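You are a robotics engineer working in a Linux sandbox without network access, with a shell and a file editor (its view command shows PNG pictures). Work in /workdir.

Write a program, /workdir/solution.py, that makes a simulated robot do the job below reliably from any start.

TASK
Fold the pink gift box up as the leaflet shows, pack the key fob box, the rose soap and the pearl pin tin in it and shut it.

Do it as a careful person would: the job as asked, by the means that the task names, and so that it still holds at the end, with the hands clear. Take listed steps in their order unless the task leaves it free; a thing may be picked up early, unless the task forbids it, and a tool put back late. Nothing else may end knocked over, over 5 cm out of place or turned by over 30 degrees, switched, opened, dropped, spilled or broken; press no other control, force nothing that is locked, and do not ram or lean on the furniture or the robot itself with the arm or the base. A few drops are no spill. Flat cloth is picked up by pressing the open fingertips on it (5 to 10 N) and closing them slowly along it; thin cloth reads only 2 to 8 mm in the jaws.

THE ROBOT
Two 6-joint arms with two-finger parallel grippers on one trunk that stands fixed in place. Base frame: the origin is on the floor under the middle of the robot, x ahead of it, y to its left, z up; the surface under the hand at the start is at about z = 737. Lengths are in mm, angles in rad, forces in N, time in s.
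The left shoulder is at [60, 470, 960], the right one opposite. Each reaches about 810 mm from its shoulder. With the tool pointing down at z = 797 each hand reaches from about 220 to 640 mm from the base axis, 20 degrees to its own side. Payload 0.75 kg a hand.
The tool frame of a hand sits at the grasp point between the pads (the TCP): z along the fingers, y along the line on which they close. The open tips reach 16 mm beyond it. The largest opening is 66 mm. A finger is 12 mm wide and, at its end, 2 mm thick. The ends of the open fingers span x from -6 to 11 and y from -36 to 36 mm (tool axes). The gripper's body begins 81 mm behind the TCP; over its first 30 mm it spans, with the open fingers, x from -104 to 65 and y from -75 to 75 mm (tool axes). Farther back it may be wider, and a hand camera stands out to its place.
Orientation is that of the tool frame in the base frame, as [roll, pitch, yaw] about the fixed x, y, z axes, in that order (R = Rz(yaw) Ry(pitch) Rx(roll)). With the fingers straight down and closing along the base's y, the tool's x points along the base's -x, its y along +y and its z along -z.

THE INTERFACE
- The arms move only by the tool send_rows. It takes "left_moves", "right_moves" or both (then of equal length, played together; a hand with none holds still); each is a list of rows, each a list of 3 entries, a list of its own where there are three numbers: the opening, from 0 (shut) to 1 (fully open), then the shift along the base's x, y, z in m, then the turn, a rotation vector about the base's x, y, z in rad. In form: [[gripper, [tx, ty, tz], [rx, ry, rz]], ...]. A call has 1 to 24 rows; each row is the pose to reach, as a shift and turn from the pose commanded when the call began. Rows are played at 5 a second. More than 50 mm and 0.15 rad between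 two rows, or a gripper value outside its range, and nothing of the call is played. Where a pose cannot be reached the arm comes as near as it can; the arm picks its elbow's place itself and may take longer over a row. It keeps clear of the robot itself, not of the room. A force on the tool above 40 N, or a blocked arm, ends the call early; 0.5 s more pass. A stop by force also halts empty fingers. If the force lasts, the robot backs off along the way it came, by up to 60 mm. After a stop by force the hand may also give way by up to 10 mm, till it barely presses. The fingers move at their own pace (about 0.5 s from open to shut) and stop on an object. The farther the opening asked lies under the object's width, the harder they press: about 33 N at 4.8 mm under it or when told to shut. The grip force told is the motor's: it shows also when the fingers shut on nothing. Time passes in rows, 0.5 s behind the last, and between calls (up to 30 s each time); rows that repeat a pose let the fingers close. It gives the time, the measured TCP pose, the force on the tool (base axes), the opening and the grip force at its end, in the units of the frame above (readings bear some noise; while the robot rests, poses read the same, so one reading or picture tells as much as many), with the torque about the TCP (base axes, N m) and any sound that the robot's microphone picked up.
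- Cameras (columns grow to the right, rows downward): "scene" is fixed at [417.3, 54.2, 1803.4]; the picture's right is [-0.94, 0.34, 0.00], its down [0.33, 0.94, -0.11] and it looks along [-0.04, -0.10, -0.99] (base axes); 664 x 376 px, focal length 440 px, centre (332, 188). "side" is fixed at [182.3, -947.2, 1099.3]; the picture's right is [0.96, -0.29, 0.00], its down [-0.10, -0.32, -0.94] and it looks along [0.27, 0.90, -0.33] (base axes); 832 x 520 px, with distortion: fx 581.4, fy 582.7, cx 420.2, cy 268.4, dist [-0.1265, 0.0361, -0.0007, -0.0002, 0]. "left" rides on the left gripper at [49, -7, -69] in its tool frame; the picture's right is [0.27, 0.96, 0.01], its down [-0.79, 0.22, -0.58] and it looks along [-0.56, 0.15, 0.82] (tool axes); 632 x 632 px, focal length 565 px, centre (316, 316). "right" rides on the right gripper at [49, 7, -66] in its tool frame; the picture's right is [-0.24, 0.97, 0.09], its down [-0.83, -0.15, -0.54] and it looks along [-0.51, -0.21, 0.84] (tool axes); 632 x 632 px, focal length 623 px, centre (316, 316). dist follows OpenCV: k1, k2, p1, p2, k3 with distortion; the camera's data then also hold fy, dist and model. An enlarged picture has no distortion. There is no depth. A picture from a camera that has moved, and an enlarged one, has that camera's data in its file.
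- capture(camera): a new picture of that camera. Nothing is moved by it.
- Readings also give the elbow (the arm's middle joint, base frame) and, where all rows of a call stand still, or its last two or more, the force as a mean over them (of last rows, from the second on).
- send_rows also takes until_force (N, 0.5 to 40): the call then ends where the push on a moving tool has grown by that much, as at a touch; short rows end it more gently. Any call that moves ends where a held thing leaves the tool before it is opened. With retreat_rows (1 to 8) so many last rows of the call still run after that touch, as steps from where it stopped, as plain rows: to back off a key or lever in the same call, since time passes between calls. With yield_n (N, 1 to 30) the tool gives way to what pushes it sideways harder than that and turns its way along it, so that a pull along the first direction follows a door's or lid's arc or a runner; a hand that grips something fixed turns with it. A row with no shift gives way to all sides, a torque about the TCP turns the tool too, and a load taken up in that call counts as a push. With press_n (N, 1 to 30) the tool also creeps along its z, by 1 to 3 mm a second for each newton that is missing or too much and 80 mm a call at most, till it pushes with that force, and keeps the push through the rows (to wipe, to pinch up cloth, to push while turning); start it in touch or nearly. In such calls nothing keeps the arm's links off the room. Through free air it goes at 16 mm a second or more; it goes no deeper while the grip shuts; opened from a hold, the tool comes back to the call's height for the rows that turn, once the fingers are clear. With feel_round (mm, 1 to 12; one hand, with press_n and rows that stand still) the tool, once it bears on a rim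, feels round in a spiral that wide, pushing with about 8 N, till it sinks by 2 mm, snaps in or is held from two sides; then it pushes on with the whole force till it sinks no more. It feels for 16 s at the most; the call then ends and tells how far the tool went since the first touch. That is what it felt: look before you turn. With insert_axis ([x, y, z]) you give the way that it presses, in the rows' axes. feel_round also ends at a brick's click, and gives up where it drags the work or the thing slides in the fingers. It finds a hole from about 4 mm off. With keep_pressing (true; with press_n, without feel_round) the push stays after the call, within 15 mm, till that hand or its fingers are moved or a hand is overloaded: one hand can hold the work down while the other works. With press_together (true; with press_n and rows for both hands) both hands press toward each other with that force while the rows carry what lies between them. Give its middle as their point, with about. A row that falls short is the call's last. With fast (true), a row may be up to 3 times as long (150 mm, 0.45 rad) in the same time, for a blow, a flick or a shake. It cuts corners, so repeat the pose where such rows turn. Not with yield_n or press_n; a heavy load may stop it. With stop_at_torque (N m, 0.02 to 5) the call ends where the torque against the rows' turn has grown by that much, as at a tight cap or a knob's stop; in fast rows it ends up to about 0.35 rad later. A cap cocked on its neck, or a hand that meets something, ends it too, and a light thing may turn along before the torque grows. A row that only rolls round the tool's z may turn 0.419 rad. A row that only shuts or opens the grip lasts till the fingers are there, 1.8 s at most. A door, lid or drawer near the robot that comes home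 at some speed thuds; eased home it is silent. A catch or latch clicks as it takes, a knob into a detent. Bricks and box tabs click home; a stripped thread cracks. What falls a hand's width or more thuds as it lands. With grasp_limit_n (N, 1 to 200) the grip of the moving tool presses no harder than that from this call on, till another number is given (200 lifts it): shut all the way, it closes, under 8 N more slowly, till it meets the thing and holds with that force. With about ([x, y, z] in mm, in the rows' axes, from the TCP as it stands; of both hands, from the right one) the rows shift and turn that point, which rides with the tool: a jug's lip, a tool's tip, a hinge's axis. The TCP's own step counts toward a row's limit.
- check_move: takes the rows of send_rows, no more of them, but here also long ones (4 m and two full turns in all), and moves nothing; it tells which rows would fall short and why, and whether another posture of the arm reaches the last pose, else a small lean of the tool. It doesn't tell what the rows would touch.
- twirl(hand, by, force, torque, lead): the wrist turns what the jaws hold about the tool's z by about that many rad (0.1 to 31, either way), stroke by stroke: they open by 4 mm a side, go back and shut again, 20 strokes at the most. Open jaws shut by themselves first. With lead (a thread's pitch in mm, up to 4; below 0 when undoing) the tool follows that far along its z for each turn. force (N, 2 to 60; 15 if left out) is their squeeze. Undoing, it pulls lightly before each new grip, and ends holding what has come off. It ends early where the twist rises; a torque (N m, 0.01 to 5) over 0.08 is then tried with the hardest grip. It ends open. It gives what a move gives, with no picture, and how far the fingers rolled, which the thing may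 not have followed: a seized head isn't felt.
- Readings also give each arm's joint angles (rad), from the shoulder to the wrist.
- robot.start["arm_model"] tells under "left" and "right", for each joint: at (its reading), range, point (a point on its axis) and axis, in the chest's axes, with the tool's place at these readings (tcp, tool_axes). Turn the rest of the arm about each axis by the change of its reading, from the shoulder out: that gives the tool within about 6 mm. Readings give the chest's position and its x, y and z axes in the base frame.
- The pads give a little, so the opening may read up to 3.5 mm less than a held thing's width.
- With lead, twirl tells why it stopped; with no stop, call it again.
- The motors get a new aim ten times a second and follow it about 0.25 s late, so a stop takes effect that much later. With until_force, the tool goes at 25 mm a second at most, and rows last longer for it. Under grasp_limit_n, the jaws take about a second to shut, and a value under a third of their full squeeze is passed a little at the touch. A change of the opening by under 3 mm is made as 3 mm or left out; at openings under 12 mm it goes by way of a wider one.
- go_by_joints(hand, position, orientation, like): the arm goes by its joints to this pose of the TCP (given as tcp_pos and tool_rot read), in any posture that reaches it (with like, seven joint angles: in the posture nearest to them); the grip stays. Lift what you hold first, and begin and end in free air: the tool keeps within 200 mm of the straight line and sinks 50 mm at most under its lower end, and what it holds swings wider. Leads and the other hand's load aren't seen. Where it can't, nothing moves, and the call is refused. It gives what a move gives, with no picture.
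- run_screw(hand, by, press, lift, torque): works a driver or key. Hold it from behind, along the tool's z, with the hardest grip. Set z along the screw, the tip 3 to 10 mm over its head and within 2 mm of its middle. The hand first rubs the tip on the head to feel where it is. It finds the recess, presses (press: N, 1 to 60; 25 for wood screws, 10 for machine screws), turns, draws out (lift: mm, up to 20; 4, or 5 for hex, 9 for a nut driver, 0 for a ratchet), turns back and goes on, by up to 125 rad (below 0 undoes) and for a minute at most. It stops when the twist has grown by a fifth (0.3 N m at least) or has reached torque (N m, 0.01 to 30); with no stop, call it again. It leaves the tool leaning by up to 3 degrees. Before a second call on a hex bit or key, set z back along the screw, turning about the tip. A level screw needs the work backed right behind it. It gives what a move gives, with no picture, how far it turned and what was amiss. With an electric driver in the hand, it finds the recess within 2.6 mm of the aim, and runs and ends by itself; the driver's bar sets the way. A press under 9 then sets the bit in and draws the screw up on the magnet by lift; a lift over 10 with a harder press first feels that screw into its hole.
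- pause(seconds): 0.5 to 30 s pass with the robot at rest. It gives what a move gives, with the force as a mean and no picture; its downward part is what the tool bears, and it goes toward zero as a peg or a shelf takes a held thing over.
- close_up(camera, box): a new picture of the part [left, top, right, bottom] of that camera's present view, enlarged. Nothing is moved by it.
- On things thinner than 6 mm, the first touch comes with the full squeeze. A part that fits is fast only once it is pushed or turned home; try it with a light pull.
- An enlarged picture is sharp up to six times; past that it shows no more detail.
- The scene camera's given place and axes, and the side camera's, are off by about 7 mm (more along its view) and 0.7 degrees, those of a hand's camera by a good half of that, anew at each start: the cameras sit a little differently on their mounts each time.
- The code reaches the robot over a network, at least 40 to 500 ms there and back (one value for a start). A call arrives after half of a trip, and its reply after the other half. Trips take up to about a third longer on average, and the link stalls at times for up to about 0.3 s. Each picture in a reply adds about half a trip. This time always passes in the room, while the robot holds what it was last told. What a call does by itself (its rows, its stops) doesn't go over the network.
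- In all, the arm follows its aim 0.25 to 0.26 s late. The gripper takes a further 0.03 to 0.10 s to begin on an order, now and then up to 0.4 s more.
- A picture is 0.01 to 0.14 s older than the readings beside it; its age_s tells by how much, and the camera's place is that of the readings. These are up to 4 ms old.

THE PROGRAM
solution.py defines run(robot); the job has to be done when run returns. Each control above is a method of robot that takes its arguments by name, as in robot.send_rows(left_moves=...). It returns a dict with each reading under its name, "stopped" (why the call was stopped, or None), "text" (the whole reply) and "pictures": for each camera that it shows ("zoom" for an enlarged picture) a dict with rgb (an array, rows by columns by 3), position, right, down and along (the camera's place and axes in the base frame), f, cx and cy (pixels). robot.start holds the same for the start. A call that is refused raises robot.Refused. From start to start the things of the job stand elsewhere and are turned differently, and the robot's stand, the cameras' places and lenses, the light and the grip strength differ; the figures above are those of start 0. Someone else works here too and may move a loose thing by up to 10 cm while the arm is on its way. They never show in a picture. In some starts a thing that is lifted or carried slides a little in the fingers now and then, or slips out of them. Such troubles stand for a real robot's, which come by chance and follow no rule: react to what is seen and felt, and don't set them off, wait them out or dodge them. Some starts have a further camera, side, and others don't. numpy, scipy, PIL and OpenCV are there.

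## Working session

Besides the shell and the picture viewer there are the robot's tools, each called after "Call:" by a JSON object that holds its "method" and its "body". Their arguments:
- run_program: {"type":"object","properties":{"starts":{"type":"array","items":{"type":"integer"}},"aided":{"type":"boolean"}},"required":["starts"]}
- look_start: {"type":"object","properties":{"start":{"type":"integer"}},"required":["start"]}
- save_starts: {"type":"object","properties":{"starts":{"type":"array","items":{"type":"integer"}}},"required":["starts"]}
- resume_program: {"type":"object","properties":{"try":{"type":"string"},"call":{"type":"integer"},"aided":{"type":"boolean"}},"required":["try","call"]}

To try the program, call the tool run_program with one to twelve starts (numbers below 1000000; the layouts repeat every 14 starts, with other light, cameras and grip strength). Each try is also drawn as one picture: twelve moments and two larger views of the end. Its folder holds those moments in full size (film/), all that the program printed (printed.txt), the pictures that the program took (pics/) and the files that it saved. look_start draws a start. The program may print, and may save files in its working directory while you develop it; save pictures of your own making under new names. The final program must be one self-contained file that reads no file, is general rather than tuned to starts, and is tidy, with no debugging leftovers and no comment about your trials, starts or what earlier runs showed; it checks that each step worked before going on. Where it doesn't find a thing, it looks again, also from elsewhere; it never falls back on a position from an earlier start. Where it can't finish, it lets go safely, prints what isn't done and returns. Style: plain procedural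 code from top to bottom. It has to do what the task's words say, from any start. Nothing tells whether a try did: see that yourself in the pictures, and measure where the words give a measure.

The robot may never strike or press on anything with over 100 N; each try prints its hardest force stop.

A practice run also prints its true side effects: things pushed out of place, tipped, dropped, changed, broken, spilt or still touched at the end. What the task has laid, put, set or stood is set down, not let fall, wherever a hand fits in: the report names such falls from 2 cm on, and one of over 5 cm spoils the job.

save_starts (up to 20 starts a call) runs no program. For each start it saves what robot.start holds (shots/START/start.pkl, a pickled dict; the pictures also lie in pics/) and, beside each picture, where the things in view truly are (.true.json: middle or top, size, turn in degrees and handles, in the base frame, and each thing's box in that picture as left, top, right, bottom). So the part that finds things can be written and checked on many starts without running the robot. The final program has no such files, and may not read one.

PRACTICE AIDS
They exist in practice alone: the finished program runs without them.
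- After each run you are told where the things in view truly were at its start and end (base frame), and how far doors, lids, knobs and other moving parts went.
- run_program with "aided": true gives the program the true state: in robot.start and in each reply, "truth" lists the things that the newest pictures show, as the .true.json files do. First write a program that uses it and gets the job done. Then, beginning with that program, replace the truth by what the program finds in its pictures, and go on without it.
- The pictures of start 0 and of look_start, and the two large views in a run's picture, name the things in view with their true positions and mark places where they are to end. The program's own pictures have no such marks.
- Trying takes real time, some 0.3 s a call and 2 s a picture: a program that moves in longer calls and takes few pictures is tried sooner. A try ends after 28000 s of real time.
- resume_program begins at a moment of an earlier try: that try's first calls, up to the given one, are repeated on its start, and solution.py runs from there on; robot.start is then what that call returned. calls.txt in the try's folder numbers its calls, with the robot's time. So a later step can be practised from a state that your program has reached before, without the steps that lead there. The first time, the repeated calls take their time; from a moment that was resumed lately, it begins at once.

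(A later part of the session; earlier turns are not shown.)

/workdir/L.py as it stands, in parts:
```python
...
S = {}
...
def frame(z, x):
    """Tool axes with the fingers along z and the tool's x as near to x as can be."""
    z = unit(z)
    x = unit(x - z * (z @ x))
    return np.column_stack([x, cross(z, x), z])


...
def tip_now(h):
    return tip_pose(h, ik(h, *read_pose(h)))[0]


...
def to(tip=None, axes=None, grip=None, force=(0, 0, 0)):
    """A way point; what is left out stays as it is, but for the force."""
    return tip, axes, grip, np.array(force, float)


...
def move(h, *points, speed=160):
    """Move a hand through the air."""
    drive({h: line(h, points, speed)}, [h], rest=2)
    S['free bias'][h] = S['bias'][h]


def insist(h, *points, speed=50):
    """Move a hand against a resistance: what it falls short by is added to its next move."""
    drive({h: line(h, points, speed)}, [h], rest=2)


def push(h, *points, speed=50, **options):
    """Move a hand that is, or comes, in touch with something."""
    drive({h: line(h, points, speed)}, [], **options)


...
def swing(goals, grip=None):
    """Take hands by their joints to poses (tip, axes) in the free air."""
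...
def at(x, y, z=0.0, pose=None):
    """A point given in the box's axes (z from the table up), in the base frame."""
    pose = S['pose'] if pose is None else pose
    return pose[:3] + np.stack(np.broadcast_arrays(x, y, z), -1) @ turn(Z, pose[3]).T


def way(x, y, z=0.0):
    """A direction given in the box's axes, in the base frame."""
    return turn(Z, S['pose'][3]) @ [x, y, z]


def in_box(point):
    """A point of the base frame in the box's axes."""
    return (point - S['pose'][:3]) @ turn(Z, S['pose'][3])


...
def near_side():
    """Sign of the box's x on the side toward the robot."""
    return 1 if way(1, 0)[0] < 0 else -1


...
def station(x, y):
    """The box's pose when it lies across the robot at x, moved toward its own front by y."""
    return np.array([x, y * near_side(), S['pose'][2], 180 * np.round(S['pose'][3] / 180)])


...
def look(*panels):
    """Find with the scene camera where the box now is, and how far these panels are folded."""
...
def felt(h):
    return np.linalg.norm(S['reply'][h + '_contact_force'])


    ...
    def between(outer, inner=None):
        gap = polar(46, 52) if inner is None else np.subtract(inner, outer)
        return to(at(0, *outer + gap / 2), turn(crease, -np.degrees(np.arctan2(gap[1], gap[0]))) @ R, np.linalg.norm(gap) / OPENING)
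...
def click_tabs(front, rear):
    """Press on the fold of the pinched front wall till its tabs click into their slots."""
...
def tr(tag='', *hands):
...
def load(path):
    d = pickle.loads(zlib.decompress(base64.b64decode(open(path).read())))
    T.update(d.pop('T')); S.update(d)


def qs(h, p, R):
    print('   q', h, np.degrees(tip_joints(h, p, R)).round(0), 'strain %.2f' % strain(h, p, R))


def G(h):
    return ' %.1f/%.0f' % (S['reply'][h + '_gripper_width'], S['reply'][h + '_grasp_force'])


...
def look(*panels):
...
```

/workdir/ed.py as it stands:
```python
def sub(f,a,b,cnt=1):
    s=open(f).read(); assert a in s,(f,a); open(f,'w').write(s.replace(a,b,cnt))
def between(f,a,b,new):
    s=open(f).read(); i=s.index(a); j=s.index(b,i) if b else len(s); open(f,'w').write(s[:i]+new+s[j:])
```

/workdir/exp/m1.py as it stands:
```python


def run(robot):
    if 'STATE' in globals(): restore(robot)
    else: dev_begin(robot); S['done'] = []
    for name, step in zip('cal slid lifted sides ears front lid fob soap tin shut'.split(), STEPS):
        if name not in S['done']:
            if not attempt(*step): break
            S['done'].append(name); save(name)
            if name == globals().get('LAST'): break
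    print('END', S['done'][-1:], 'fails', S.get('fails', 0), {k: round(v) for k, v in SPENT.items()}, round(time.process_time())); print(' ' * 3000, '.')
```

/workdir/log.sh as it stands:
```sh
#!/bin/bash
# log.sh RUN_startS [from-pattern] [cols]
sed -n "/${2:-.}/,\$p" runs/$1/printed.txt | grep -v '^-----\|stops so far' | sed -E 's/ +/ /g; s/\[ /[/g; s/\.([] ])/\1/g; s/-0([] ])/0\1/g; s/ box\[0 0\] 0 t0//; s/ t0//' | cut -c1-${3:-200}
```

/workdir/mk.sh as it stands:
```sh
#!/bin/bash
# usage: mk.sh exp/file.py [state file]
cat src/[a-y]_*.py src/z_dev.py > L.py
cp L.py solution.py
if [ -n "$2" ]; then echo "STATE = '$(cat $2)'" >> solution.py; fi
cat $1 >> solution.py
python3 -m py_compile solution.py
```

```bash
cd /workdir && ./log.sh 073_start13 "SAVED ears" 200 | grep -v "^ *\[.*\] *$" | cut -c1-175 | sed -n '9,22p;44,52p'
```

```text
Could not lock the front wall: a pose is out of reach
 [391] heard: click, click
SAVED front call 399
[400] LOOK [366 -5 182] moved [0 1 1] err [0 -1 0] bw 1(~-0) lid -1(~0)
[426] LOOK [361 37 180] moved [0 -1 0] err [-1 -1 0] bw 35(37) lid 4(-0)
Could not crease the back wall, the wings and the flap: the lid does not stay up
[435] LOOK [360 37 181] moved [0 0 0] err [-1 0 0] bw 36(~37) lid 3(~-0)
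[460] LOOK [357 40 180] moved [-1 0 0] err [-1 0 1] bw 36(37) lid 4(0)
Could not crease the back wall, the wings and the flap: the lid does not stay up
[469] LOOK [357 40 180] moved [0 0 0] err [-1 0 1] bw 36(~37) lid 4(~0)
[494] LOOK [361 44 180] moved [1 0 0] err [-1 0 0] bw 36(37) lid 4(0)
Could not crease the back wall, the wings and the flap: the lid does not stay up
[503] LOOK [360 44 180] moved [0 0 0] err [-1 0 0] bw 36(~37) lid 4(~0)
[528] LOOK [363 45 181] moved [1 0 0] err [-2 -1 0] bw 36(37) lid 5(0)
```

```bash
cd /workdir && sed -n '/SAVED ears/,/SAVED front/p' runs/073_start13/printed.txt | sed 's/  */ /g;s/\. / /g;s/\.\]/]/g' | awk '/ press /{n++; if(n>3&&n<100)next} /click 0/{n=0} {print}' | cut -c1-170 | head -44
```

```text
SAVED ears call 247
[248] LOOK [371 -4 180] moved [-0 -0 0] err [-0 -0 1] fw 3(~-0) in -4(~0)
[252] LOOK [372 -3 180] moved [ 1 1 -0] err [-0 -1 1]
[262] rocked 42 52.4/13 Rfe=110 Lbe=84 fw=-0 top=6 in=43 box[-1 -1] -1 t0 | l [ 1 -154.7 21.8] e[ 1 -4 1] F[ 13 -16 23]
[271] rocked 42 45.5/10 Rfe=107 top=2 in=62 box[-1 -1] -1 t0 | l [ -0.5 -154.6 21 ] e[-0.5 -4.2 1.8] F[ 10 -17 20]
[274] pinch 2.0/33 Rfe=86 top=4 in=85 box[-1 0] -1 t0 | l [ -1.2 -141.3 4.3] e[ -1.2 -10.3 0.1] F[ 10 -14 20]
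[277] lifted fw=50 top=16 in=37 box[-3 0] -2 t1 | l [ -3.3 -115.1 55.4] e[-3.3 -8.5 -1.3] F[ 5 -9 1]
[280] LOOK [375 -4 179] moved [ 3 -1 -1] err [-1 -1 1] fw 23(~22) in 49(~49)
 [291] stopped in row 3 (left hand): the held thing left the tool; the commanded pose is now the measured one
[293] rolled 20.3/2[ 3.6 -3.1 -12.2] Ls=89 Lfe=90 Rfe=90 fw=90 top=29 in=128 box[-2 -1] 0 t0 | l [ 1.3 -73.7 26.6] e[1.3 2.3 4.1] F[ 5 -5 5]
[295] pinched 8.8/33 top=53 in=125 box[-5 -1] -1 t0 | l [ -3.5 -77.9 25.1] e[-3.5 0.5 5.1] F[ 6 -8 10]
[302] press 8.6/9 top=59 in=120 box[-9 5] 1 t0 | r [ 71.5 -78 58.6] e[ 1.5 -3 3.4] F[-0 -1 6] | l [ -4.2 -72.9 25.2] e[-4.2 5.4 5.2] F[ 1 -1 -1]
[303] press 8.6/8 box[-9 5] 1 t0 | r [ 71.5 -77.9 58.5] e[ 1.5 -3 5.9] F[ 1 -1 11] | l [ -4.2 -72.9 25.1] e[-4.2 5.4 5.1] F[ 1 -2 -1]
[304] press 8.6/9 box[-9 5] 1 t0 | r [ 71.4 -78.1 58.5] e[ 1.4 -3.1 5.9] F[ 1 1 16] | l [ -4.2 -73 25.1] e[-4.2 5.3 5.1] F[ 2 -1 0]
[333] click 0 8.6/9 box[-12 5] 2 t1 | r [ 68.9 -76.7 58.3] e[-1.1 -1.7 3.4] F[ 4 2 38]
[337] FAILED box[-9 7] 2 t0 | l [ -3.3 -71.1 25.4] e[-3.3 7.2 5.4] F[-3 5 12] | r [ 73.4 609.3 319.7] e[-4.1 -7.4 6.3] F[-5 3 2]
[('lock_front', 1102), ('click_tabs', 1089), ('require', 20)]
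Could not lock the front wall: the tabs do not click
[346] LOOK [383 -9 181] moved [ 8 -4 2] err [-0 -0 1] fw 52(~52) in 74(~74)
[350] LOOK [384 -8 181] moved [ 1 1 -0] err [ 0 -1 1]
[355] LOOK [366 -6 181] moved [1 2 1] err [-1 -1 -0]
 [364] stopped in row 3 (left hand): the held thing left the tool; the commanded pose is now the measured one
[368] rolled 18.9/0[-1.9 2.5 -9 ] top=48 in=114 box[-2 -1] 0 t0 | l [ -2.3 -75.1 25.4] e[-2.3 0.9 2.9] F[ 1 -1 4]
[370] pinched 7.9/32 top=58 in=121 box[-4 -0] -1 t0 | l [ -5.1 -78.6 24.2] e[-5.1 -0.2 4.2] F[-4 7 9]
[377] press 8.6/9 box[-5 -2] -1 t1 | r [ 67 -77.9 61.9] e[-3 -1.7 6.2] F[ 0 2 11] | l [ -6.9 -80.4 24.7] e[-6.9 -2 4.7] F[ 2 -3 0]
[378] press 8.6/9 box[-5 -2] -1 t1 | r [ 66.9 -78 61.8] e[-3.1 -1.8 5.9] F[-0 1 11] | l [ -6.9 -80.5 24.7] e[-6.9 -2.1 4.7] F[ 2 -1 0]
[380] press 8.6/9 top=61 in=119 box[-5 -2] -2 t1 | r [ 66.9 -77.9 61.8] e[-3.1 -1.8 5.9] F[ 0 6 17] | l [ -6.9 -80.5 24.7] e[-6.9 -2.1 4.7] F[ 2 -3 0]
 [388] right hand out of reach, approached as far as the arm can: row 1 (row 1: the arm would meet the robot's body; short by 10.0 mm and 0.017 rad)
[388] FAILED box[-4 -2] -2 t0 | l [ -6.6 -80.2 24.5] e[-6.6 -1.8 4.5] F[ 3 -2 -0] | r [ 67.1 -77.6 61.4] e[0 0 0] F[-5 -2 22]
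[('lock_front', 1102), ('click_tabs', 1080), ('insist', 236), ('drive', 202)]
Could not lock the front wall: a pose is out of reach
 [391] heard: click, click
SAVED front call 399
```

```bash
cd /workdir && python3 - <<'E'
from ed import *
between('src/f_fold.py', "def click_tabs(", "    tr('click %d'", '''def click_tabs(front, rear):
    """Press on the fold of the pinched front wall till its tabs click into their slots."""
    near = near_side()
    swing({rear: (at(80 * near, 10, 110), frame(way(-0.4 * near, -0.56, -1), way(0.3 * near, -1)))}, 0)
    push(front, to(grip=0, force=-3 * Z), rest=4, grasp_limit_n=7)
    look()

    def fold(z):
        return at(69 * near, in_box(tip_now(front))[1] + 2.5, z)
    move(rear, fold(85))
    move(rear, fold(66))
    height = 60
    for stroke in range(24):
        height = min(height, in_box(tip_now(rear))[2])
        if S['clicks'] or felt(rear) > 33 or height < 49:
            break
        if S['reply'][front + '_grasp_force'] > 12:
            push(front, to(grip=0, force=-3 * Z), grasp_limit_n=6.9 - stroke / 100)
        insist(rear, fold(height - 4.5))
        if not S['clicks'] and felt(rear) > 18:
            push(rear, to(), rest=10)
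        tr('   press' + G(front), rear, front)  # DEV
    for grip in (0.2, 0, 0.2):
        if not S['clicks']:
            push(front, to(grip=grip, force=-3 * Z), rest=6, grasp_limit_n=200)
''')
E
./mk.sh exp/m1.py; cat > t8.py <<'E'
from L import *
load('runs/073_start10/lid.state')
for x in (355,365,380):
  S['pose']=station(x,-8); near=near_side()
  for a,b in ((.35,.5),(.4,.56)):
    qs('right',at(69*near,-76,59),frame(way(-a * near, -b, -1), way(0.3 * near, -1)))
E
python3 t8.py
```

```text
   q right [ 68.  38.  89. -14.  23. 157.] strain 0.72
   q right [ 69.  37.  92. -22.  19. 164.] strain 0.89
   q right [ 67.  38.  88. -13.  23. 154.] strain 0.71
   q right [ 68.  38.  91. -20.  19. 161.] strain 0.89
   q right [ 66.  39.  86. -10.  23. 150.] strain 0.69
   q right [ 66.  39.  89. -17.  19. 156.] strain 0.88
```

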